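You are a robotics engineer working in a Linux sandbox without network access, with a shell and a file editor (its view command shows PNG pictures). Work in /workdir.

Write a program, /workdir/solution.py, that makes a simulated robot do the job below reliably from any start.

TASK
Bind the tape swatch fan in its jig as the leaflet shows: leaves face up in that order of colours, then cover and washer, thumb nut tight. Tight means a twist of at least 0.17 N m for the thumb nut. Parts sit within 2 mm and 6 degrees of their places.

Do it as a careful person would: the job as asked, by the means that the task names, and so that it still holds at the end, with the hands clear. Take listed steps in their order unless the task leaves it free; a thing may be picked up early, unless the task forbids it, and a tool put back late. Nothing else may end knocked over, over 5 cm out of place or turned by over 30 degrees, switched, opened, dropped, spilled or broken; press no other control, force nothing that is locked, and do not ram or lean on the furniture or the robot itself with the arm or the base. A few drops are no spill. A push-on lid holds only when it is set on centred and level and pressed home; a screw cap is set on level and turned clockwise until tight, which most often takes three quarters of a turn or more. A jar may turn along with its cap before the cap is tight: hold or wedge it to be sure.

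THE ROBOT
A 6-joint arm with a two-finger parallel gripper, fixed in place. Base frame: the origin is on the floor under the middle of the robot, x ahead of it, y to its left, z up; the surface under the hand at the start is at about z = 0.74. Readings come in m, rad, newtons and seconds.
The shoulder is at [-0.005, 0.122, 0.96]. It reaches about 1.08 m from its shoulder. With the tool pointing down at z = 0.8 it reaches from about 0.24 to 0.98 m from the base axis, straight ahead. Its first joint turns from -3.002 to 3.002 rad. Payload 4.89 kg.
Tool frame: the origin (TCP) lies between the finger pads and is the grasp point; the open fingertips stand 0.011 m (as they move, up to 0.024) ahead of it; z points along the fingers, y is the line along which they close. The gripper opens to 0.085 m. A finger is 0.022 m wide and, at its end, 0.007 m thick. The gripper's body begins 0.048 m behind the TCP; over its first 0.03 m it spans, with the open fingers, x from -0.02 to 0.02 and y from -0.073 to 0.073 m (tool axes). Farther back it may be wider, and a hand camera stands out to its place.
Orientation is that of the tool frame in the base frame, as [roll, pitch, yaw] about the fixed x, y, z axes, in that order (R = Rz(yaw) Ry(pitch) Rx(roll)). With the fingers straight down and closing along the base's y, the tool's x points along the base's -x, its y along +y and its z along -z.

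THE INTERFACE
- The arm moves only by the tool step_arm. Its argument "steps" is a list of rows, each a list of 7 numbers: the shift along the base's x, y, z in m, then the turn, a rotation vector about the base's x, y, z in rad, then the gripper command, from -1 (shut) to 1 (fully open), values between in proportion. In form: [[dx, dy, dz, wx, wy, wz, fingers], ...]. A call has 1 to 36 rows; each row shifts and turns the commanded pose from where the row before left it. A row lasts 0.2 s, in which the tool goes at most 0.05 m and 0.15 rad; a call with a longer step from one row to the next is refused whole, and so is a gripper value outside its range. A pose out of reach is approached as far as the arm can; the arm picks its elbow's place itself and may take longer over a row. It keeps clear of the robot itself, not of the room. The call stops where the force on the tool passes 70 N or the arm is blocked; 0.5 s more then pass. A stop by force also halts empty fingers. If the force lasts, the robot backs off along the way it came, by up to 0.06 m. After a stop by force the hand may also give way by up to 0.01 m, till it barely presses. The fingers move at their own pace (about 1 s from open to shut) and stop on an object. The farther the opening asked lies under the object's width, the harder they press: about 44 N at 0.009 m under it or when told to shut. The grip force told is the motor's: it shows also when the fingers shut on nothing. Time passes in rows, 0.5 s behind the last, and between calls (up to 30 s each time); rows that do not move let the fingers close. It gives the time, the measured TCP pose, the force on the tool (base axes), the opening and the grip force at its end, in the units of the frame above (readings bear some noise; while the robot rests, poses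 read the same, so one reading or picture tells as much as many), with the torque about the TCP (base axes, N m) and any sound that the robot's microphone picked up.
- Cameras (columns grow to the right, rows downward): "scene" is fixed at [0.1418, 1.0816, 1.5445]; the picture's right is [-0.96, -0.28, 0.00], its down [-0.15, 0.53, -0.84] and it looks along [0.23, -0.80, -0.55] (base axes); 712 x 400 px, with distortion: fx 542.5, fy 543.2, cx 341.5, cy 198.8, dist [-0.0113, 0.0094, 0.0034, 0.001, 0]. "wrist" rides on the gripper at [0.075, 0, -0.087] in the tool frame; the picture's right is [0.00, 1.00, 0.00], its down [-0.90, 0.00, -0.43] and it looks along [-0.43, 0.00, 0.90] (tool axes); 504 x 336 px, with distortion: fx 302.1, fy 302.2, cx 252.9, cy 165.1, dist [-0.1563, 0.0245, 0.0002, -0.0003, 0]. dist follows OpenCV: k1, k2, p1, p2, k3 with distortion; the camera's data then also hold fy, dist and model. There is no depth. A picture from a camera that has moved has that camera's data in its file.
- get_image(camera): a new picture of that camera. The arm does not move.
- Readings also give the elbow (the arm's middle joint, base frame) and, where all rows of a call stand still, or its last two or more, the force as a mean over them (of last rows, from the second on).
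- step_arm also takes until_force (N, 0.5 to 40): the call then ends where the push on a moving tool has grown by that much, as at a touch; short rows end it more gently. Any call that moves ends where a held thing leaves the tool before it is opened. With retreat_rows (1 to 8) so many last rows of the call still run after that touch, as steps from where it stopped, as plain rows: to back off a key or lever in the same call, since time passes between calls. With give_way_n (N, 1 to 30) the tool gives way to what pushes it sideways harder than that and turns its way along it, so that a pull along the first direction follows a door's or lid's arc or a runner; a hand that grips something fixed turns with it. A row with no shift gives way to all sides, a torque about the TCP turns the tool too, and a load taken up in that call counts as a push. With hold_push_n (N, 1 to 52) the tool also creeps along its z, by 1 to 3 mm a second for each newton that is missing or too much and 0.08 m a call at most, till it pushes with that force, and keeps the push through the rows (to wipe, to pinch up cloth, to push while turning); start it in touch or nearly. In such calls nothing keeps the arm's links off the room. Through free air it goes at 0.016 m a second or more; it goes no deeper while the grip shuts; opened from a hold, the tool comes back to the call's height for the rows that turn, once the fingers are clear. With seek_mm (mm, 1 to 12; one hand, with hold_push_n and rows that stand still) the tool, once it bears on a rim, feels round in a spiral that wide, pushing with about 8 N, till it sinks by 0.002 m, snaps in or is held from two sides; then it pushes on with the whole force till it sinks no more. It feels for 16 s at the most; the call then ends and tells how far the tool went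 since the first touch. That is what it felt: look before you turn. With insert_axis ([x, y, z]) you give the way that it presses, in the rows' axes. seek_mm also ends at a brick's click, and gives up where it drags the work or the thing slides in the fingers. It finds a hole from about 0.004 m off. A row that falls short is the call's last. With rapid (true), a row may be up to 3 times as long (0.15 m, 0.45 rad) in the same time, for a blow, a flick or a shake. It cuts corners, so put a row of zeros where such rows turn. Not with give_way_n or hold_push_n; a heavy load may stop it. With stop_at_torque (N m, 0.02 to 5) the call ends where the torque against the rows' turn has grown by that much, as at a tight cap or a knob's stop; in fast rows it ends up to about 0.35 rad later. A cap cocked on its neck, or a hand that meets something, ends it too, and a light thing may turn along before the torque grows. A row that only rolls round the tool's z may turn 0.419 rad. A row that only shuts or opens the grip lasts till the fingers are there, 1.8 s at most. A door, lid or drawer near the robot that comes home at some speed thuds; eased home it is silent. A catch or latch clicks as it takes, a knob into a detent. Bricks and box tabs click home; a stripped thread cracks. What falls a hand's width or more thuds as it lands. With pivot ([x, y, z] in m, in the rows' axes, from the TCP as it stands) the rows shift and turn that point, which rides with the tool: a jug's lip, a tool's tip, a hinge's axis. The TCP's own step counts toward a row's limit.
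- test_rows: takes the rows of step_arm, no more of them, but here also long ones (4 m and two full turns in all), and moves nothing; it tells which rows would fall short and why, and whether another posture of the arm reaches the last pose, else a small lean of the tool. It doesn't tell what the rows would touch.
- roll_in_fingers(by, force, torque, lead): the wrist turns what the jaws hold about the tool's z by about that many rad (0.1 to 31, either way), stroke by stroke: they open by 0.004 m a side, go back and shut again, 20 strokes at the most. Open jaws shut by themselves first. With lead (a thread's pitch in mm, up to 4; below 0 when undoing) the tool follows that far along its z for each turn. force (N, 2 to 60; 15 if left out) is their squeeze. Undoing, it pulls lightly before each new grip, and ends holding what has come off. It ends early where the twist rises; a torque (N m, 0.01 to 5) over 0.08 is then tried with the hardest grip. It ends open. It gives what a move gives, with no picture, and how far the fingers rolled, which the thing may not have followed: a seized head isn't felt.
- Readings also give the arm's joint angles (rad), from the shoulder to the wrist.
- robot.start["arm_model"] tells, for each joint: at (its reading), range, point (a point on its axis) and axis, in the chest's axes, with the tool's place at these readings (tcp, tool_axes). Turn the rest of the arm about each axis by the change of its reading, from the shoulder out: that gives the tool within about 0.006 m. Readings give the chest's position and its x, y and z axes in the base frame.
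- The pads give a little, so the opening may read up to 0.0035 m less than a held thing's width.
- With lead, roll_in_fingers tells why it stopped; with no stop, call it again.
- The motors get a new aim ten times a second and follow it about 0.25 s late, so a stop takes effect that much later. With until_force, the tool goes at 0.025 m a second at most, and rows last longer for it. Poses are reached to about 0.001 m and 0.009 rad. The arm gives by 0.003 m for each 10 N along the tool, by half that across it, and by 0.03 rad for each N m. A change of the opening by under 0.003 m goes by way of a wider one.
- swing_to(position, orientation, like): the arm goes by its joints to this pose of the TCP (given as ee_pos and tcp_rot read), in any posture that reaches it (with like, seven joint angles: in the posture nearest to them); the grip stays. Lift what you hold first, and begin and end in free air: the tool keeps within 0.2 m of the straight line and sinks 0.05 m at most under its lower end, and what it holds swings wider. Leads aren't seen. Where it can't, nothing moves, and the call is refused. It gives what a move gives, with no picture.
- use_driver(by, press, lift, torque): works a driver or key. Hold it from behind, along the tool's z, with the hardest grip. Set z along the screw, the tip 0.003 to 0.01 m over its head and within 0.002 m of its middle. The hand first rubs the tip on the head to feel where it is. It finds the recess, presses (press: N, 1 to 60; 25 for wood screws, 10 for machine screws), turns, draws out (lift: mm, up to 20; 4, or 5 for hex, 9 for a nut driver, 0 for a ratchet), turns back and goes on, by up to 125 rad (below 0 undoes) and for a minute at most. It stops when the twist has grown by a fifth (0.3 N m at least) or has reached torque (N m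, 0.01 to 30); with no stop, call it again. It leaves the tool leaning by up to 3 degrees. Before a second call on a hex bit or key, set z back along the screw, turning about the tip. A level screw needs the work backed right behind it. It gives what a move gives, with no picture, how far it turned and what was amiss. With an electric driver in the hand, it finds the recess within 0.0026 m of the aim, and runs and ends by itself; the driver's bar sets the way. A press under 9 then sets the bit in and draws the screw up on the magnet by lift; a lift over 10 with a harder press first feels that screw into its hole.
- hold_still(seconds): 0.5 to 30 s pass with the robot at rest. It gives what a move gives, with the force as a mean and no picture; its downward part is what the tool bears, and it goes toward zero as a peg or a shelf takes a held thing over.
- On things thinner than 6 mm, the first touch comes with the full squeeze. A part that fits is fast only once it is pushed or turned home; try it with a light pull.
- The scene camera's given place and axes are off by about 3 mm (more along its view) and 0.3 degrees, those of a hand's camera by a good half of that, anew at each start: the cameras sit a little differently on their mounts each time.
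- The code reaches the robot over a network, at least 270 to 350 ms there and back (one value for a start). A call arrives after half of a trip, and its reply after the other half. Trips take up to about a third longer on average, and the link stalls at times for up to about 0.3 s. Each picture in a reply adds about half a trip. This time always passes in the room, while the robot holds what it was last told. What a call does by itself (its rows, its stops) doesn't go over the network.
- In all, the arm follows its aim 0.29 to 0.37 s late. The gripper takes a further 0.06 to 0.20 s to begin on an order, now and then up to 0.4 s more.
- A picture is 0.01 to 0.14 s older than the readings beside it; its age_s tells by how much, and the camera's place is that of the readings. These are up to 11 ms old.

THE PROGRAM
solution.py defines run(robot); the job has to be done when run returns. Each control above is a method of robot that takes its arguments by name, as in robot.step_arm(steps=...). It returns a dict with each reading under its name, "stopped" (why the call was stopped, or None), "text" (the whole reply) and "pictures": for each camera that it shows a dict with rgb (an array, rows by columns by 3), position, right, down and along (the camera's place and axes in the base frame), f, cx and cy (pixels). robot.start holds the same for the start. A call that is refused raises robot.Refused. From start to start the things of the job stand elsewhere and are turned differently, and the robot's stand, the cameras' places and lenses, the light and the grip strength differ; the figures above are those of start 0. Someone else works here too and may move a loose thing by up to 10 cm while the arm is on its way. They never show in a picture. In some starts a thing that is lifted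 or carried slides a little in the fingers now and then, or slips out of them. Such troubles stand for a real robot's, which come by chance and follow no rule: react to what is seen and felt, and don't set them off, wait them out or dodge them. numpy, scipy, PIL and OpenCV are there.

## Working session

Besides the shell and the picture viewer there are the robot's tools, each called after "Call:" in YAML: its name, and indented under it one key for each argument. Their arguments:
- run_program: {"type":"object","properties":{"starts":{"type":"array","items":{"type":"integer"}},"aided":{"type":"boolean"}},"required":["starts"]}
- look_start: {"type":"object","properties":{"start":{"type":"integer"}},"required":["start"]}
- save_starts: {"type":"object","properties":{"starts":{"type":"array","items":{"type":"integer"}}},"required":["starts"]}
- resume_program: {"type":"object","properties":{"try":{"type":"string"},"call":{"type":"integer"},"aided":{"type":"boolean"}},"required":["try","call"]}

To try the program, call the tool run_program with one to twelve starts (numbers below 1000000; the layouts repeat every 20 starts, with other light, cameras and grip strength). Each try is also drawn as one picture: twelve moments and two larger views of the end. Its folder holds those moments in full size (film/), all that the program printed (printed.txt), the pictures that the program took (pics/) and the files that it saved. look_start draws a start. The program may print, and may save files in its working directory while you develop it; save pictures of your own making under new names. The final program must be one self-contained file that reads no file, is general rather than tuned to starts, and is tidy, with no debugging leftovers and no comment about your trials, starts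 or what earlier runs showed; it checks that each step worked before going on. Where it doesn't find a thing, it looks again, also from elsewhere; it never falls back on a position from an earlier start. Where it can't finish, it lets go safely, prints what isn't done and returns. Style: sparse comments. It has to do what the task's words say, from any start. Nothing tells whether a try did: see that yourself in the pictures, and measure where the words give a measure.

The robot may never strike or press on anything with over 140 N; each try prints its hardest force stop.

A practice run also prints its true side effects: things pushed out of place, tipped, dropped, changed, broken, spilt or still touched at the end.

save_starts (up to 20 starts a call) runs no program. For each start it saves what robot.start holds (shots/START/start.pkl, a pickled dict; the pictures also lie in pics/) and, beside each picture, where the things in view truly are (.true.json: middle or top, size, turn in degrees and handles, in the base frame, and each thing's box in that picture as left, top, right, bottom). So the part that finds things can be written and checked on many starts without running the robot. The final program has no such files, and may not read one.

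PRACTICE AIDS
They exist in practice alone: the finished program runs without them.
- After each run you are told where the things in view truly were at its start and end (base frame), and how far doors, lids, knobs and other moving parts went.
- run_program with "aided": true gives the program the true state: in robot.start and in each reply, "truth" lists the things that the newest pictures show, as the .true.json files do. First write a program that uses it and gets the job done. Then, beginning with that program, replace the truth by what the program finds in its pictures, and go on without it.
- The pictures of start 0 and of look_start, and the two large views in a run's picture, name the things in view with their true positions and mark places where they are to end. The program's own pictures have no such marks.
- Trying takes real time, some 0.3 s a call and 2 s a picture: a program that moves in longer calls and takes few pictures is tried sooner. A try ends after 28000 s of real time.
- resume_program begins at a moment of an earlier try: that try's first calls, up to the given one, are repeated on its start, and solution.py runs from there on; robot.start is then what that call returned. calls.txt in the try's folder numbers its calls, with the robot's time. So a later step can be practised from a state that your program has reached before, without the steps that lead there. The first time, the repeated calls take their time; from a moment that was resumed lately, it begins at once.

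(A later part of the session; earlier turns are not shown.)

View /workdir/v/m_scene_0.png

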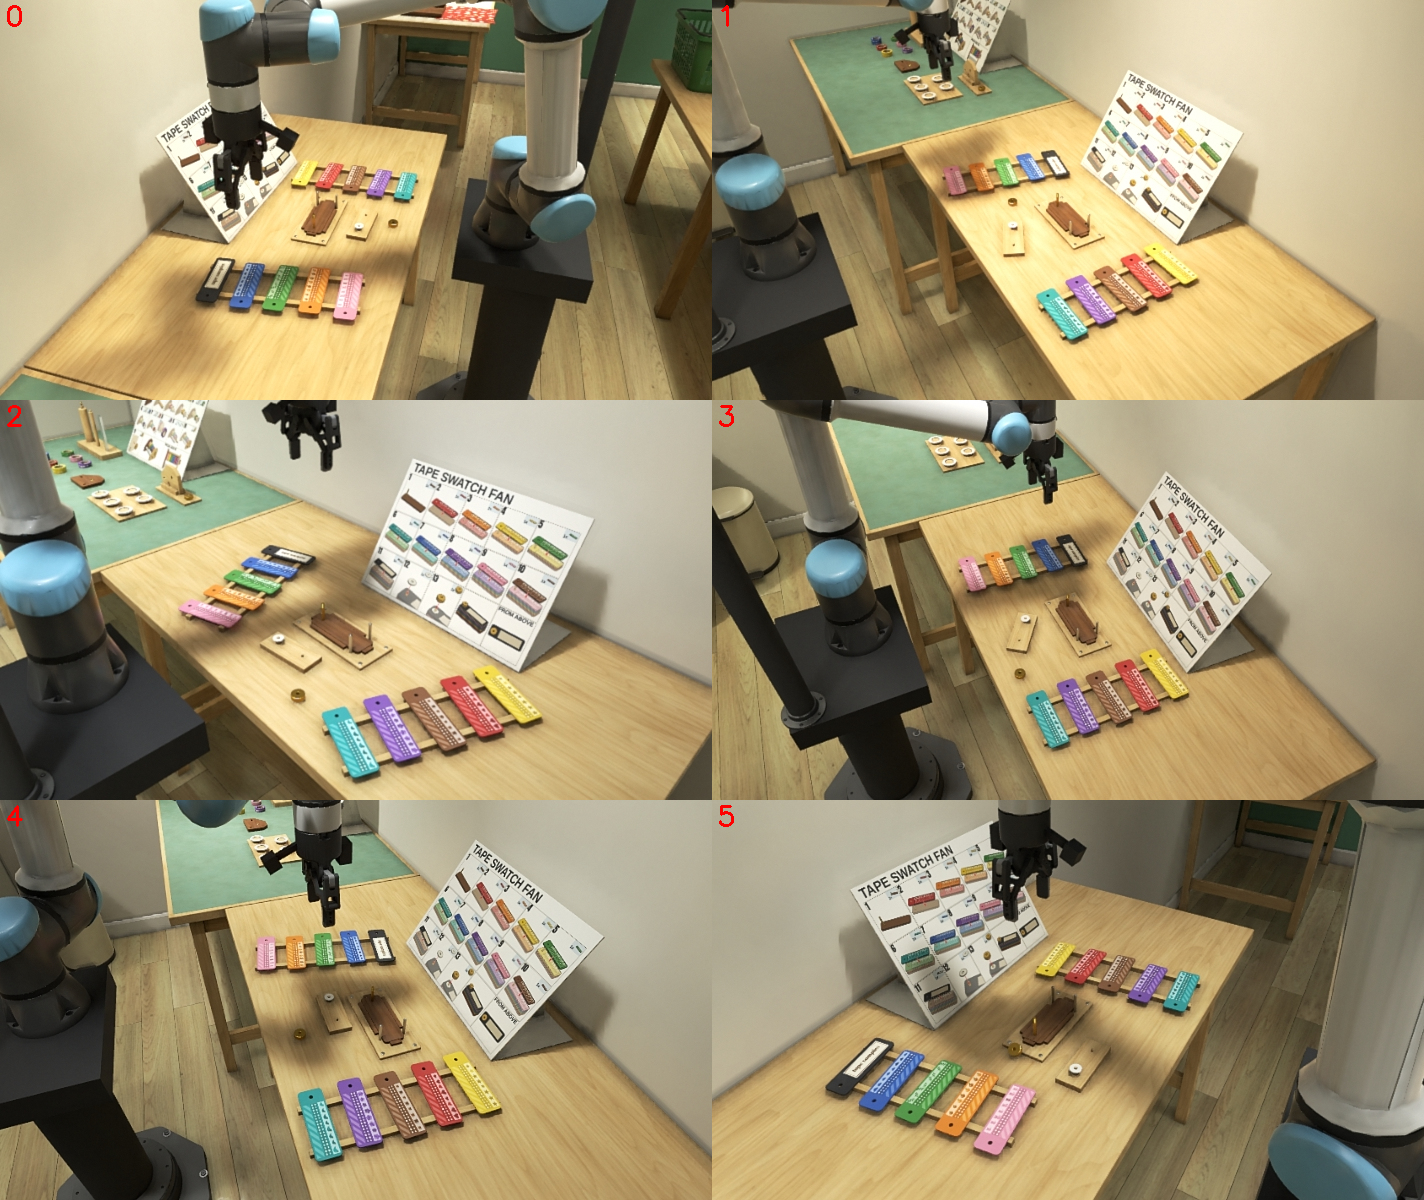

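View /workdir/v/m_scene_6.png

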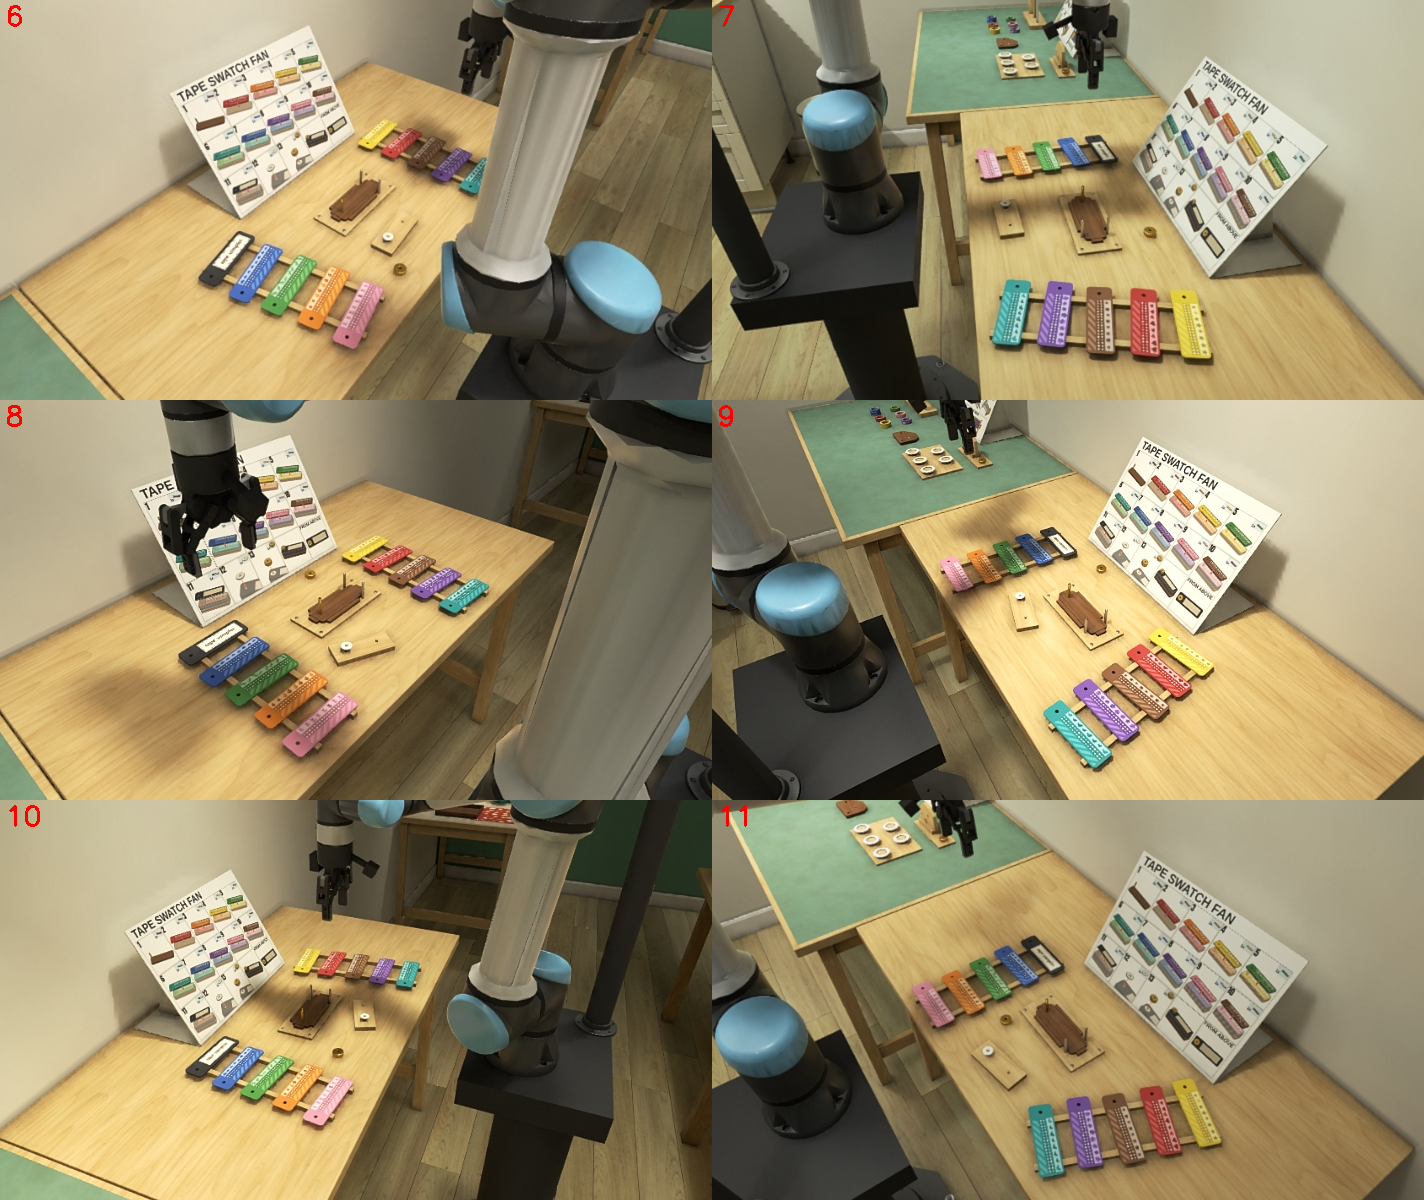

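View /workdir/v/m_scene_12.png

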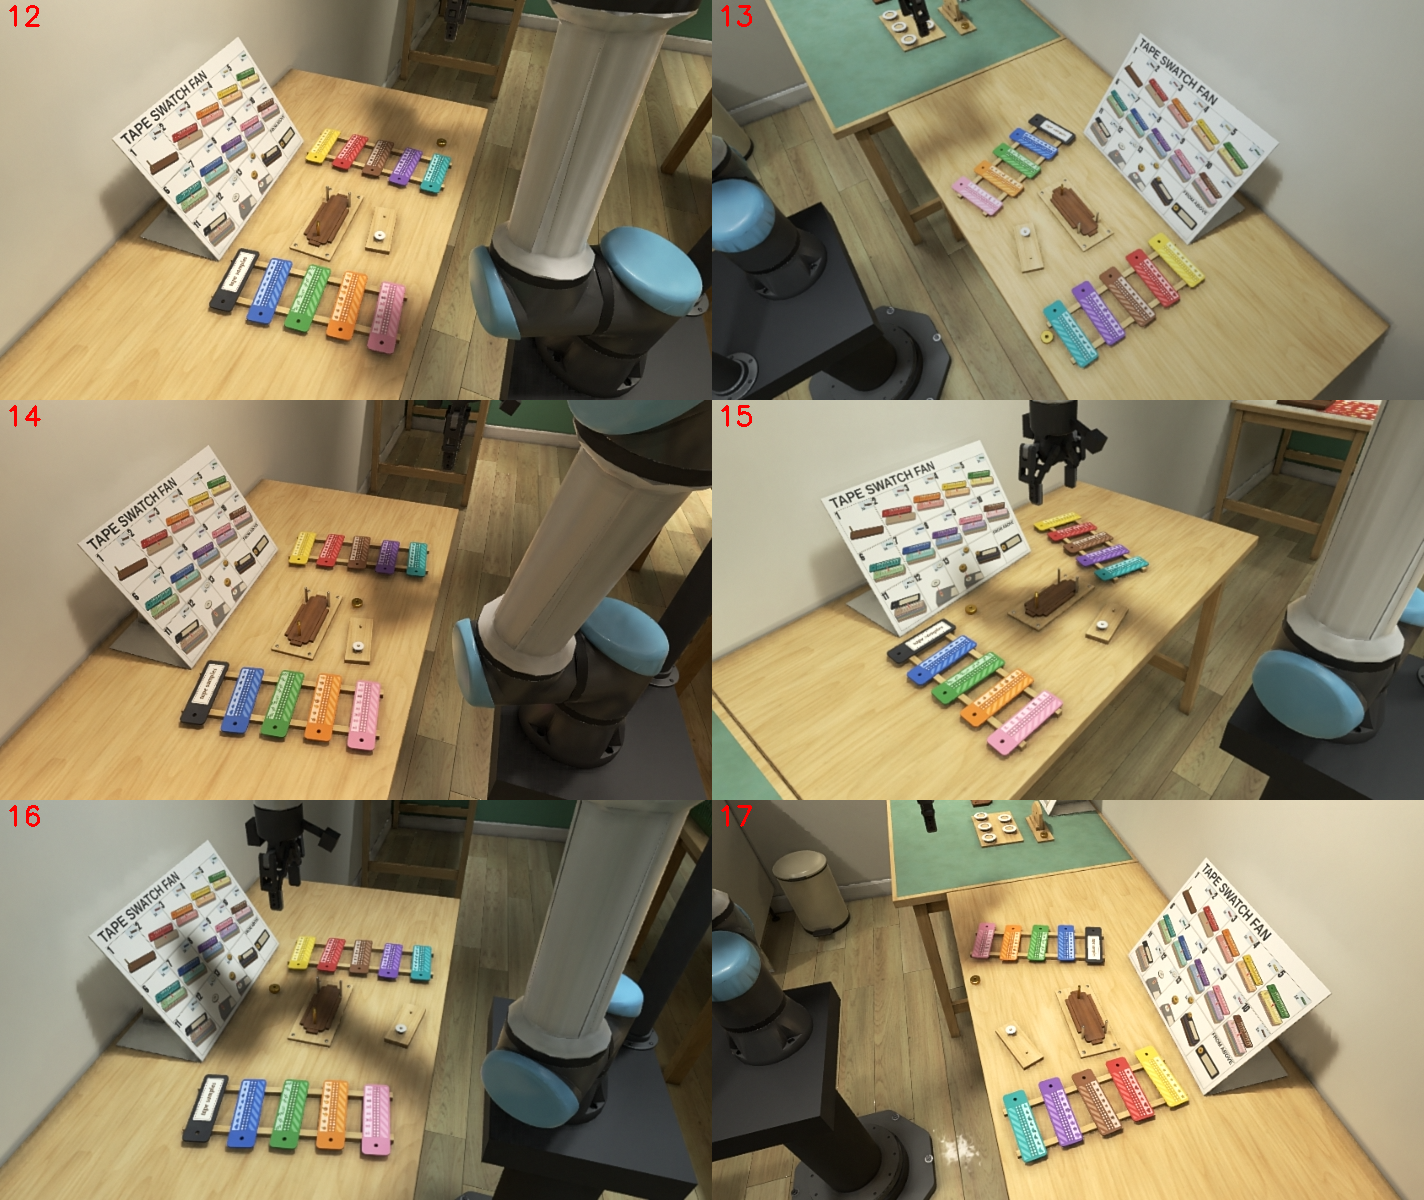

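```bash
cd /workdir; python3 - <<'E'
import json
for s in (2,5):
  t=json.load(open(f'/workdir/shots/{s}/pics/000_scene.true.json'))
  for x in t['things'][9:]: print(x)
names=set()
for s in range(20):
  for c in ('scene','wrist'):
    t=json.load(open(f'/workdir/shots/{s}/pics/000_{c}.true.json'))
    for x in t['things']: names.add((x['name'],tuple(x['size'])))
print(names)
E
```

```text
{'name': 'front cover', 'centre': [0.629, 0.18, 0.754], 'size': [0.14, 0.045, 0.004], 'yaw': -71.0, 'tilt': 0, 'foot_top_z': [0.752, 0.756], 'box': [261, 145, 316, 165]}
{'name': 'nylon washer', 'centre': [0.397, -0.087, 0.763], 'size': [0.022, 0.022, 0.002], 'yaw': 96.0, 'tilt': 0, 'foot_top_z': [0.762, 0.764], 'box': [272, 234, 284, 242]}
{'name': 'thumb nut', 'centre': [0.334, -0.223, 0.746], 'size': [0.025, 0.025, 0.012], 'yaw': 120.0, 'tilt': 0, 'foot_top_z': [0.74, 0.752], 'box': [291, 289, 305, 303]}
{'name': 'back board', 'centre': [0.508, -0.145, 0.772], 'size': [0.14, 0.045, 0.049], 'yaw': -90.0, 'tilt': 0, 'foot_top_z': [0.748, 0.797], 'box': [311, 202, 373, 255]}
{'name': 'drying rest', 'centre': [0.491, 0.13, 0.746], 'size': [0.098, 0.35, 0.012], 'yaw': -71.0, 'tilt': 0, 'foot_top_z': [0.74, 0.752], 'box': [186, 155, 304, 233]}
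{'name': 'peg block', 'centre': [0.4, -0.119, 0.753], 'size': [0.12, 0.05, 0.026], 'yaw': -84.0, 'tilt': 0, 'foot_top_z': [0.74, 0.766], 'box': [260, 232, 322, 274]}
{'name': 'leaflet', 'centre': [0.773, -0.238, 0.873], 'size': [0.42, 0.193, 0.265], 'yaw': -91.0, 'tilt': 0, 'foot_top_z': [0.74, 1.005], 'box': [361, 59, 596, 274]}
{'name': 'front cover', 'centre': [0.83, 0.185, 0.754], 'size': [0.14, 0.045, 0.004], 'yaw': -82.0, 'tilt': 0, 'foot_top_z': [0.752, 0.756], 'box': [113, 238, 182, 295]}
{'name': 'nylon washer', 'centre': [0.494, 0.004, 0.763], 'size': [0.022, 0.022, 0.002], 'yaw': 91.0, 'tilt': 0, 'foot_top_z': [0.762, 0.764], 'box': [358, 264, 370, 273]}
{'name': 'thumb nut', 'centre': [0.618, 0.01, 0.752], 'size': [0.025, 0.025, 0.012], 'yaw': -111.0, 'tilt': 35, 'foot_top_z': [0.738, 0.766], 'box': [296, 243, 310, 257]}
{'name': 'back board', 'centre': [0.608, -0.095, 0.772], 'size': [0.14, 0.045, 0.049], 'yaw': -90.0, 'tilt': 0, 'foot_top_z': [0.748, 0.797], 'box': [309, 198, 362, 245]}
{'name': 'peg block', 'centre': [0.495, -0.028, 0.753], 'size': [0.12, 0.05, 0.026], 'yaw': -89.0, 'tilt': 0, 'foot_top_z': [0.74, 0.766], 'box': [343, 239, 399, 293]}
{'name': 'leaflet', 'centre': [0.886, -0.173, 0.873], 'size': [0.42, 0.193, 0.265], 'yaw': -90.0, 'tilt': 0, 'foot_top_z': [0.74, 1.005], 'box': [137, 20, 337, 231]}
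{'name': 'drying rest', 'centre': [0.686, 0.162, 0.746], 'size': [0.098, 0.35, 0.012], 'yaw': -82.0, 'tilt': 0, 'foot_top_z': [0.74, 0.752], 'box': [119, 244, 325, 348]}
{('nylon washer', (0.022, 0.022, 0.002)), ('front cover', (0.14, 0.045, 0.004)), ('back board', (0.14, 0.045, 0.049)), ('leaflet', (0.42, 0.193, 0.265)), ('drying rest', (0.098, 0.35, 0.012)), ('thumb nut', (0.025, 0.025, 0.012)), ('swatch leaf', (0.14, 0.045, 0.003)), ('peg block', (0.12, 0.05, 0.026))}
```

```bash
cd /workdir; cat > base.py <<'E'
import numpy as np, cv2, pickle
from scipy.spatial.transform import Rotation as Rot

def down(yaw, lean=0.0):
    """Fingers down; yaw 0 has the camera on the robot's side, looking outward."""
    return Rot.from_euler('z', yaw) * Rot.from_euler('y', -lean) * Rot.from_matrix(np.diag([-1., 1, -1]))

class Arm:
    def __init__(s, robot):
        s.r = robot; s.last = robot.start
        s.p = np.array(s.last['ee_pos'], float); s.R = Rot.from_euler('xyz', s.last['tcp_rot']); s.g = 1.0
        s.n = 0; s.log=[]
    def sync(s):
        s.p = np.array(s.last['ee_pos'], float); s.R = Rot.from_euler('xyz', s.last['tcp_rot'])
    def go(s, p=None, R=None, g=None, v=0.045, w=0.14, hold=0, **kw):
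        p = s.p if p is None else np.array(p, float); R = s.R if R is None else R
        if g is not None: s.g = g
        d = p - s.p; rv = (R * s.R.inv()).as_rotvec()
        n = max(1, int(np.ceil(max(np.linalg.norm(d) / v, np.linalg.norm(rv) / w))))
        rows = [[*(d / n), *(rv / n), s.g]] * n + [[0] * 6 + [s.g]] * hold
        for i in range(0, len(rows), 36):
            s.last = s.r.step_arm(steps=[list(map(float, r)) for r in rows[i:i + 36]], **kw)
            if s.last['stopped']: break
        if s.last['stopped']: s.sync()
        else: s.p, s.R = p, R
        return s.last
    def shot(s, name, cam='wrist'):
        r = s.r.get_image(camera=cam)
        pickle.dump(r, open(f'{name}.pkl', 'wb'))
        return r
    def cam_to(s, target, R, dist):
        a = R.apply([-0.43, 0, 0.90]); a /= np.linalg.norm(a)
        return np.array(target) - a * dist - R.apply([0.075, 0, -0.087])
E
cat base.py > solution.py; cat >> solution.py <<'E'

def run(robot):
    a = Arm(robot)
    T = {t['name']: t for t in robot.start['truth']} if isinstance(robot.start['truth'], list) else None
    print(robot.start['truth'])
    L = np.array(T['leaflet']['centre'])
    R = down(0, np.radians(28.5))
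    r = a.go(a.cam_to(L, R, 0.33), R); print(r['text']); print(r.keys(), r.get('pictures', {}).keys())
    a.shot('leaflet')
    up = np.array([0.59, 0, 0.808])
    for i, (dy, du) in enumerate([(0.11, 0.06), (-0.11, 0.06), (-0.11, -0.07), (0.11, -0.07)]):
        r = a.go(a.cam_to(L + [0, dy, 0] + du * up, R, 0.19), R); print(r['ee_pos'], a.p, r['stopped'])
        a.shot(f'leaflet{i}')
    J = np.array(T['back board']['centre'])
    a.go(a.p + [-0.1, 0, 0.05])
    R = down(0)
    for i, (yaw, lean, dist) in enumerate([(0, 0, 0.22), (0, -25, 0.2), (90, 0, 0.22), (-90, 0, 0.22), (0, 25, 0.22)]):
        R = down(np.radians(yaw), np.radians(lean))
        r = a.go(a.cam_to(J, R, dist), R); print(r['ee_pos'], a.p, r['stopped'])
        a.shot(f'jig{i}')
    for nm in ('nylon washer', 'thumb nut'):
        R = down(0)
        r = a.go(a.cam_to(T[nm]['centre'], R, 0.16), R); print(r['ee_pos'], a.p, r['stopped'])
        a.shot(nm.split()[1])
    print(r['text'])
E
```

```text
(no output)
```

Call:
run_program:
  starts: [2]
  aided: true

```text
start 2: the program ran to its end; ended at 39 s after 25 calls; force stops 0; side effects: none; picture: runs/003_start2/film.png
truly, at the start (base frame, m): swatch leaf middle [0.53, -0.44, 0.753], turned -114.0 degrees; swatch leaf middle [0.422, 0.109, 0.753], turned -71.0 degrees; swatch leaf middle [0.599, -0.464, 0.753], turned -110.0 degrees; swatch leaf middle [0.49, 0.135, 0.753], turned -73.0 degrees; swatch leaf middle [0.326, -0.359, 0.753], turned -112.0 degrees; swatch leaf middle [0.558, 0.162, 0.753], turned -69.0 degrees; swatch leaf middle [0.395, -0.383, 0.753], turned -114.0 degrees; swatch leaf middle [0.351, 0.091, 0.753], turned -71.0 degrees; swatch leaf middle [0.461, -0.416, 0.753], turned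 -110.0 degrees; front cover middle [0.629, 0.18, 0.754], turned -71.0 degrees; nylon washer middle [0.397, -0.087, 0.763], turned 96.0 degrees; thumb nut middle [0.334, -0.223, 0.746], turned 120.0 degrees; back board middle [0.508, -0.145, 0.772], turned -90.0 degrees; drying rest middle [0.491, 0.13, 0.746], turned -71.0 degrees; peg block middle [0.4, -0.119, 0.753], turned -84.0 degrees; leaflet middle [0.773, -0.238, 0.873], turned -91.0 degrees
truly, at the end (base frame, m): swatch leaf middle [0.53, -0.44, 0.753], turned -114.0 degrees; swatch leaf middle [0.422, 0.109, 0.753], turned -71.0 degrees; swatch leaf middle [0.599, -0.464, 0.753], turned -110.0 degrees; swatch leaf middle [0.49, 0.135, 0.753], turned -73.0 degrees; swatch leaf middle [0.326, -0.359, 0.753], turned -112.0 degrees; swatch leaf middle [0.558, 0.162, 0.753], turned -69.0 degrees; swatch leaf middle [0.395, -0.383, 0.753], turned -114.0 degrees; swatch leaf middle [0.351, 0.091, 0.753], turned -71.0 degrees; swatch leaf middle [0.461, -0.416, 0.753], turned -110.0 degrees; nylon washer middle [0.397, -0.087, 0.763], turned 96.0 degrees; thumb nut middle [0.334, -0.223, 0.746], turned 120.0 degrees; peg block middle [0.4, -0.119, 0.753], turned -84.0 degrees; back board middle [0.508, -0.145, 0.772], turned -90.0 degrees; drying rest middle [0.46, -0.418, 0.746], turned -112.0 degrees; drying rest middle [0.491, 0.13, 0.746], turned -71.0 degrees; leaflet middle [0.773, -0.238, 0.873], turned -91.0 degrees
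.025, 0.025, 0.012], 'yaw': 120.0, 'tilt': 0, 'foot_top_z': [0.74, 0.752]}, {'name': 'back board', 'centre': [0.508, -0.145, 0.772], 'size': [0.14, 0.045, 0.049], 'yaw': -90.0, 'tilt': 0, 'foot_top_z': [0.748, 0.797]}, {'name': 'drying rest', 'centre': [0.491, 0.13, 0.746], 'size': [0.098, 0.35, 0.012], 'yaw': -71.0, 'tilt': 0, 'foot_top_z': [0.74, 0.752]}, {'name': 'peg block', 'centre': [0.4, -0.119, 0.753], 'size': [0.12, 0.05, 0.026], 'yaw': -84.0, 'tilt': 0, 'foot_top_z': [0.74, 0.766]}, {'name': 'leaflet', 'centre': [0.773, -0.238, 0.873], 'size': [0.42, 0.193, 0.265], 'yaw': -91.0, 'tilt': 0, 'foot_top_z': [0.74, 1.005]}]
clock: 2.2
ee_pos: [0.6147, -0.2397, 1.0251]
tcp_rot: [-3.142, 0.497, 3.14]
ft_force: [0.8, -0.2, 0.3]
torque: [-0.01, 0.0, 0.0]
finger_gap: 0.0852
grip_force: 0.1
joint angles: [-0.77, 0.098, 0.0, 1.955, 2.424, 1.234, -0.705]
elbow: [0.0953, -0.0242, 1.3818]
joints allow a turn about the tool's z of: [3.665, -2.269]
chest position: [0.0, 0.0, 0.96]
chest axes: [[1.0, -0.0001, 0.0], [0.0001, 1.0, 0.0], [0.0, 0.0, 1.0]]
dict_keys(['stopped', 'text', 'clock', 'ee_pos', 'tcp_rot', 'ft_force', 'torque', 'finger_gap', 'grip_force', 'joint angles', 'elbow', "joints allow a turn about the tool's z of", 'chest position', 'chest axes', 'truth', 'pictures']) dict_keys([])
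[0.7607, -0.1282, 0.9917] [ 0.76203793 -0.128       0.99238856] None
[0.7609, -0.3478, 0.993] [ 0.76203793 -0.348       0.99238856] None
[0.6837, -0.3476, 0.8866] [ 0.68533793 -0.348       0.88734856] None
[0.6848, -0.127, 0.8896] [ 0.68533793 -0.128       0.88734856] None
[0.4863, -0.1452, 0.8834] [ 0.48815784 -0.145       0.88350684] None
[0.5366, -0.1449, 0.862] [ 0.53732932 -0.145       0.86144605] None
[0.5082, -0.1659, 0.8834] [ 0.508      -0.16484216  0.88350684] None
[0.5087, -0.1261, 0.8831] [ 0.508      -0.12515784  0.88350684] None
[0.4425, -0.1464, 0.8638] [ 0.44289207 -0.145       0.86467386] None
[0.4021, -0.0882, 0.8196] [ 0.40302389 -0.087       0.82036861] None
[0.3409, -0.2255, 0.801] [ 0.34002389 -0.223       0.80336861] None
clock: 38.2
ee_pos: [0.3409, -0.2255, 0.801]
tcp_rot: [3.14, 0.002, 3.14]
ft_force: [-0.4, -0.4, -0.6]
torque: [0.03, -0.02, -0.01]
finger_gap: 0.0852
grip_force: 0.0
joint angles: [-1.059, 0.093, 0.0, 2.529, 2.621, 1.569, -1.058]
elbow: [0.0852, -0.0285, 1.3828]
joints allow a turn about the tool's z of: [4.014, -1.92]
chest position: [0.0, -0.0001, 0.96]
chest axes: [[1.0, -0.0001, 0.0], [0.0001, 1.0, 0.0001], [0.0, -0.0001, 1.0]]
```

```bash
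cd /workdir; ls runs/003_start2 runs/003_start2/pics; cat runs/003_start2/calls.txt | cut -c1-200 | head; cat > show.py <<'E'
import sys, pickle, numpy as np, cv2
def load(f, cam='wrist'):
    r=pickle.load(open(f,'rb')); p=r['pictures']; return p.get(cam) or list(p.values())[0]
if __name__=='__main__':
    out,cols,scale=sys.argv[1],int(sys.argv[2]),float(sys.argv[3])
    ims=[]
    for f in sys.argv[4:]:
        im=load(f)['rgb'][:,:,::-1].copy() if f.endswith('pkl') else cv2.imread(f)
        im=cv2.resize(im,None,fx=scale,fy=scale,interpolation=cv2.INTER_CUBIC if scale>1 else cv2.INTER_AREA)
        cv2.putText(im,f.split('/')[-1][:-4],(3,14),0,0.5,(0,0,255),1)
        ims.append(im)
    H=max(i.shape[0] for i in ims); W=max(i.shape[1] for i in ims)
    ims=[cv2.copyMakeBorder(i,0,H-i.shape[0],0,W-i.shape[1],0) for i in ims]
    while len(ims)%cols: ims.append(np.zeros_like(ims[0]))
    cv2.imwrite(out,np.vstack([np.hstack(ims[i:i+cols]) for i in range(0,len(ims),cols)]))
E
R=runs/003_start2; python3 show.py v/a.png 2 1.6 $R/leaflet{0,1,3,2}.pkl;  python3 show.py v/b.png 2 1.5 $R/jig{0,1,2,4}.pkl $R/washer.pkl $R/nut.pkl
```

```text
runs/003_start2:
calls.txt
film
film.png
jig0.pkl
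jig1.pkl
jig2.pkl
jig3.pkl
jig4.pkl
leaflet.pkl
leaflet0.pkl
leaflet1.pkl
leaflet2.pkl
leaflet3.pkl
nut.pkl
pics
printed.txt
solution.py
washer.pkl

runs/003_start2/pics:
000_scene.json
000_scene.png
000_wrist.json
000_wrist.png
002_wrist.json
002_wrist.png
004_wrist.json
004_wrist.png
007_wrist.json
007_wrist.png
009_wrist.json
009_wrist.png
012_wrist.json
012_wrist.png
015_wrist.json
015_wrist.png
018_wrist.json
018_wrist.png
020_wrist.json
020_wrist.png
023_wrist.json
023_wrist.png
025_wrist.json
025_wrist.png
028_wrist.json
028_wrist.png
030_wrist.json
030_wrist.png
1 2.2 s step_arm
2 2.5 s get_image
3 4.7 s step_arm
4 5.0 s get_image
5 7.9 s step_arm
6 8.2 s get_image
7 10.7 s step_arm
8 10.9 s get_image
9 13.8 s step_arm
10 14.1 s get_image
```

View /workdir/v/a.png

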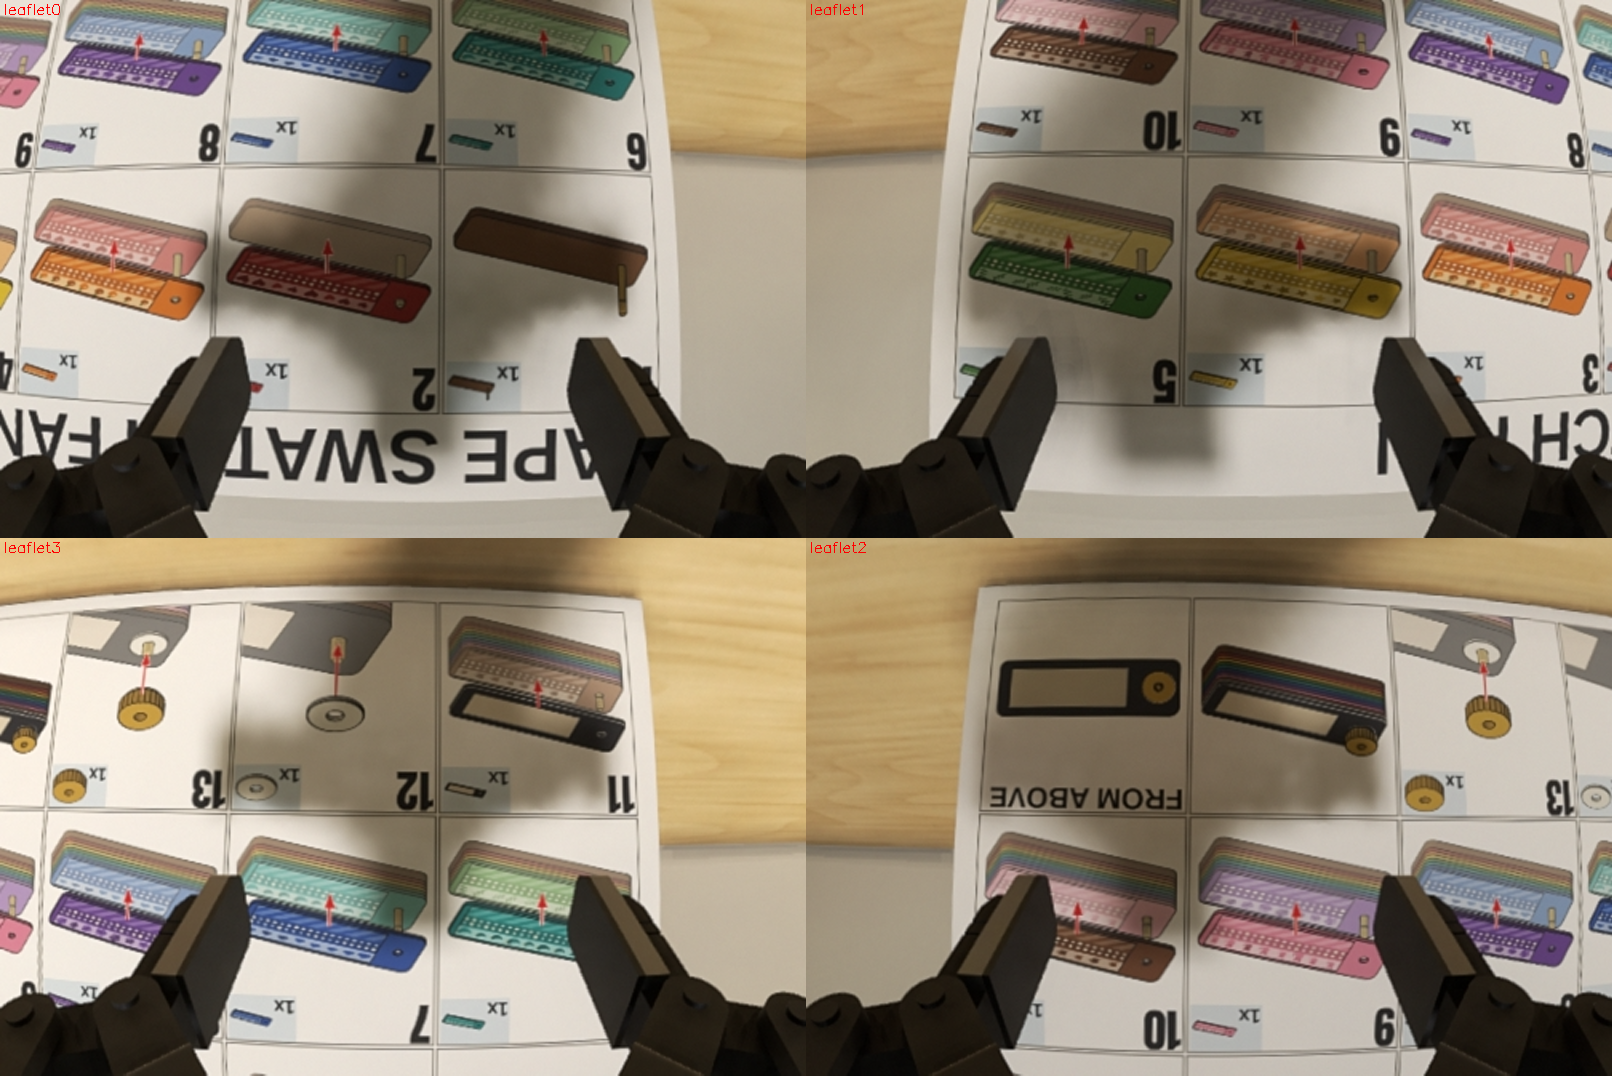

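View /workdir/v/b.png

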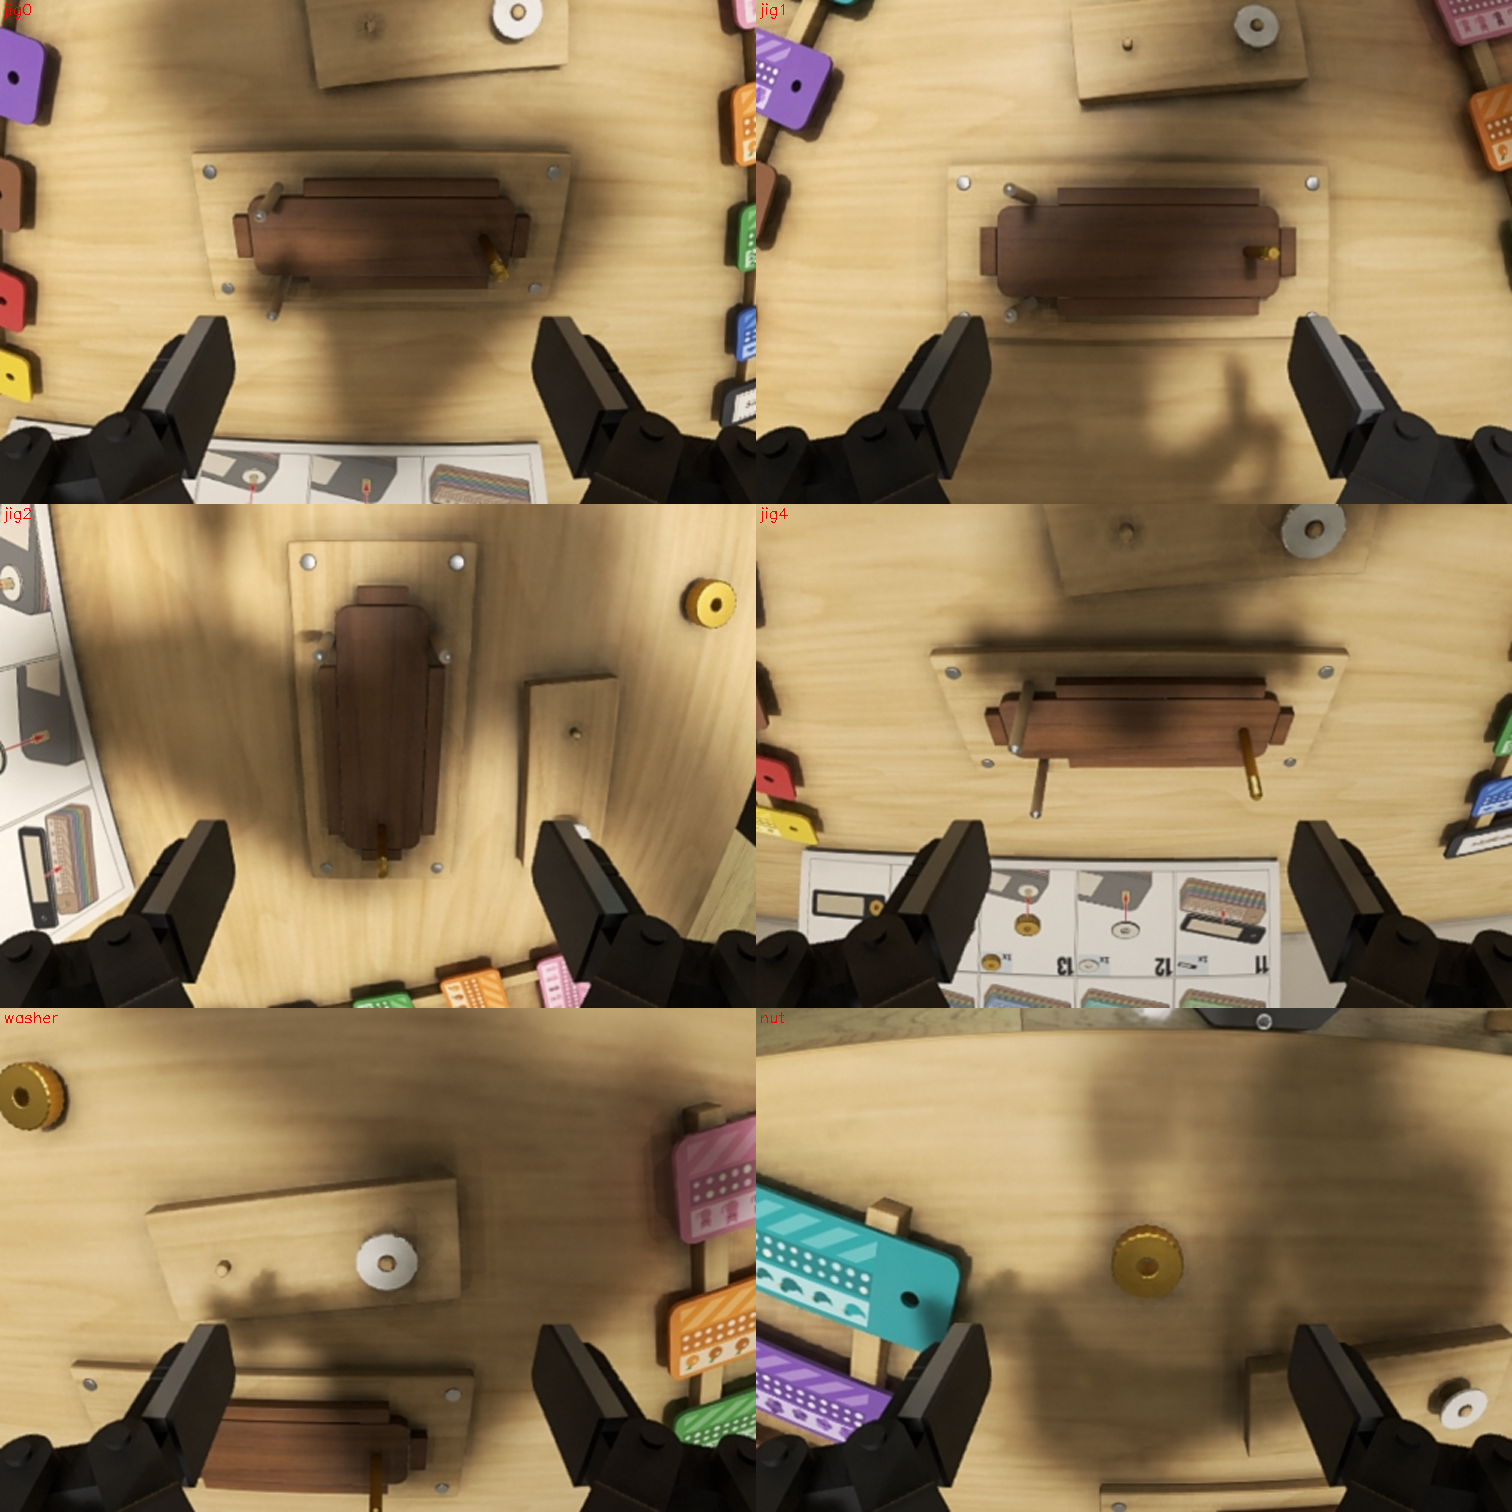

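```bash
cd /workdir; cat base.py > solution.py; cat >> solution.py <<'E'

def run(robot):
    np.set_printoptions(precision=2, suppress=True, linewidth=200)
    a = Arm(robot)
    T = {t['name']: t for t in robot.start['truth']}
    J = np.array(T['back board']['centre'])
    def rep(tag):
        r = a.last
        print(tag, r['clock'], 'err mm', (np.array(r['ee_pos']) - a.p) * 1e3, 'mrad', (Rot.from_euler('xyz', r['tcp_rot']) * a.R.inv()).as_rotvec() * 1e3, r['ft_force'], r['finger_gap'], r['stopped'])
    R = down(-np.pi / 2)
    a.go(J + [0, 0, 0.1], R); rep('arrive')
    for i in range(2):
        a.last = robot.hold_still(seconds=0.5); rep('hold')
    for i in range(2):
        a.go(); rep('zero row')
    for d in ([0.02, 0, 0], [-0.02, 0, 0], [0.001, 0, 0], [0.0005, 0, 0], [-0.0005, 0, 0], [-0.0005, 0, 0], [0, 0.001, 0], [0, -0.0005, 0], [0, 0, -0.02], [0, 0, 0.02], [0,0.1,0],[0,-0.1,0],[0.1,0,0],[-0.1,0,0]):
        a.go(a.p + d); rep(str(d))
    a.go(hold=3); rep('zero rows')
    post = J + [0, 0.057, 0.01]
    for i, (yaw, lean, dist) in enumerate([(-90, 0, 0.155), (-90, 30, 0.16), (0, 35, 0.15)]):
        R = down(np.radians(yaw), np.radians(lean))
        a.go(a.p + [0, 0, 0.03], hold=1)
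        a.go(a.cam_to(post, R, dist) + [0, 0, 0.03], R); a.go(a.p - [0, 0, 0.03 if i else 0.02],hold=2); rep('post')
        a.shot(f'post{i}')
    a.go(a.p + [0, 0, 0.03], hold=1)
    R = down(0, np.radians(35)); a.go(a.cam_to(J + [0, -0.05, 0.01], R, 0.17), R, hold=2); a.shot('pins')
    a.go(a.p + [0, 0, 0.05], hold=1)
    R = down(0, np.radians(35)); a.go(a.cam_to(T['nylon washer']['centre'], R, 0.15)+[0,0,0.01], R, hold=2); a.shot('washer')
    a.go(a.p + [0, 0, 0.08], hold=1)
    R = down(-np.pi / 2)
    a.go([0.62, -0.25, 0.9], R)
    for g in (1, 0.6, 0.35, 0.05, -0.4, -0.5, -1):
        a.go([0.60, -0.29, 0.78], R, g=g, hold=4); rep('over'); a.shot(f'g{g}')
        r = a.go(a.p - [0, 0, 0.04], v=0.002, until_force=4)
        print(g, r['finger_gap'], r['ee_pos'], r['ft_force'], r['stopped'])
        a.go(hold=2); rep('after')
    a.go(a.p + [0, 0, 0.05]); print(a.last['text'])
E
```

```text
(no output)
```

Call:
run_program:
  starts: [2]
  aided: true

```text
start 2: the program ran to its end; ended at 106 s after 69 calls; force stops 0; side effects: none; picture: runs/004_start2/film.png
truly, at the start (base frame, m): swatch leaf middle [0.53, -0.44, 0.753], turned -114.0 degrees; swatch leaf middle [0.422, 0.109, 0.753], turned -71.0 degrees; swatch leaf middle [0.599, -0.464, 0.753], turned -110.0 degrees; swatch leaf middle [0.49, 0.135, 0.753], turned -73.0 degrees; swatch leaf middle [0.326, -0.359, 0.753], turned -112.0 degrees; swatch leaf middle [0.558, 0.162, 0.753], turned -69.0 degrees; swatch leaf middle [0.395, -0.383, 0.753], turned -114.0 degrees; swatch leaf middle [0.351, 0.091, 0.753], turned -71.0 degrees; swatch leaf middle [0.461, -0.416, 0.753], turned -110.0 degrees; front cover middle [0.629, 0.18, 0.754], turned -71.0 degrees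; nylon washer middle [0.397, -0.087, 0.763], turned 96.0 degrees; thumb nut middle [0.334, -0.223, 0.746], turned 120.0 degrees; back board middle [0.508, -0.145, 0.772], turned -90.0 degrees; drying rest middle [0.491, 0.13, 0.746], turned -71.0 degrees; peg block middle [0.4, -0.119, 0.753], turned -84.0 degrees; leaflet middle [0.773, -0.238, 0.873], turned -91.0 degrees
truly, at the end (base frame, m): swatch leaf middle [0.53, -0.44, 0.753], turned -114.0 degrees; swatch leaf middle [0.422, 0.109, 0.753], turned -71.0 degrees; swatch leaf middle [0.599, -0.464, 0.753], turned -110.0 degrees; swatch leaf middle [0.49, 0.135, 0.753], turned -73.0 degrees; swatch leaf middle [0.326, -0.359, 0.753], turned -112.0 degrees; swatch leaf middle [0.558, 0.162, 0.753], turned -69.0 degrees; swatch leaf middle [0.395, -0.383, 0.753], turned -114.0 degrees; swatch leaf middle [0.351, 0.091, 0.753], turned -71.0 degrees; swatch leaf middle [0.461, -0.416, 0.753], turned -110.0 degrees; front cover middle [0.629, 0.18, 0.754], turned -71.0 degrees; nylon washer middle [0.397, -0.087, 0.763], turned 96.0 degrees; thumb nut middle [0.334, -0.223, 0.746], turned 120.0 degrees; leaflet middle [0.773, -0.238, 0.873], turned -91.0 degrees; back board middle [0.508, -0.145, 0.772], turned -90.0 degrees; drying rest middle [0.46, -0.418, 0.746], turned -112.0 degrees; peg block middle [0.4, -0.119, 0.753], turned -84.0 degrees
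4, -0.6, 0.2] stopped in row 15: the force on the tool changed by as much as was asked; the commanded pose now lies on the row's line, as far along as the tool got
after 69.7 err mm [-0.4 -0.6  0.1] mrad [0. 0. 0.] [-0.2, -0.2, -0.4] 0.0683 None
over 71.7 err mm [-1.7  0.2 -0.2] mrad [-2.   -0.59  0.2 ] [-0.6, 0.7, -0.2] 0.0575 None
0.35 0.0575 [0.5993, -0.2891, 0.7595] [-0.5, 0.7, 0.5] stopped in row 13: the force on the tool changed by as much as was asked; the commanded pose now lies on the row's line, as far along as the tool got
after 77.0 err mm [0. 0. 0.] mrad [0. 0. 0.] [0.3, 0.7, 1.2] 0.0575 None
over 78.9 err mm [ 0.1 -0.9 -1. ] mrad [ 0.   -0.59  0.2 ] [0.0, -1.0, 0.5] 0.0447 None
0.05 0.0447 [0.5991, -0.2901, 0.762] [-0.6, 0.8, 0.3] stopped in row 11: the force on the tool changed by as much as was asked; the commanded pose now lies on the row's line, as far along as the tool got
after 83.8 err mm [ 0.1 -0.1  0. ] mrad [0. 0. 0.] [0.4, 0.6, 0.5] 0.0447 None
over 85.7 err mm [-0.4 -0.6  0.3] mrad [ 0.   -0.59  0.2 ] [0.4, 0.0, 0.5] 0.0253 None
-0.4 0.0253 [0.6007, -0.2908, 0.7637] [-0.7, 0.2, -0.8] stopped in row 11: the force on the tool changed by as much as was asked; the commanded pose now lies on the row's line, as far along as the tool got
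after 90.5 err mm [0.1 0.  0.1] mrad [0. 0. 0.] [-0.2, 0.6, -0.6] 0.0253 None
over 92.4 err mm [ 0.5 -0.6  0.5] mrad [-2.   -0.59  0.2 ] [-0.4, 0.7, 0.1] 0.0214 None
-0.5 0.0214 [0.6005, -0.29, 0.764] [0.6, 0.4, 0.9] stopped in row 11: the force on the tool changed by as much as was asked; the commanded pose now lies on the row's line, as far along as the tool got
after 97.4 err mm [0. 0. 0.] mrad [-2. -0. -0.] [0.4, 0.5, -0.1] 0.0214 None
over 99.3 err mm [0.4 0.1 0.3] mrad [-2.   -0.59  0.2 ] [-0.9, 0.4, -0.2] 0.0 None
-1 0.0 [0.5992, -0.2902, 0.7639] [-0.5, 0.1, 0.0] stopped in row 11: the force on the tool changed by as much as was asked; the commanded pose now lies on the row's line, as far along as the tool got
after 104.1 err mm [ 0.1 -0.1  0. ] mrad [-2. -0. -0.] [0.2, 0.6, -0.1] 0.0 None
clock: 105.4
ee_pos: [0.6006, -0.2902, 0.8139]
tcp_rot: [3.14, 0.002, 1.571]
ft_force: [-0.1, -0.2, 0.5]
torque: [-0.02, 0.0, -0.03]
finger_gap: 0.0
grip_force: 35.7
joint angles: [-0.712, 0.531, 0.0, 1.803, 2.335, 1.571, 0.859]
elbow: [0.2245, -0.1315, 1.33]
joints allow a turn about the tool's z of: [2.094, -3.84]
chest position: [0.0, 0.0, 0.96]
chest axes: [[1.0, 0.0, 0.0], [0.0, 1.0, 0.0], [0.0, 0.0, 1.0]]
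```

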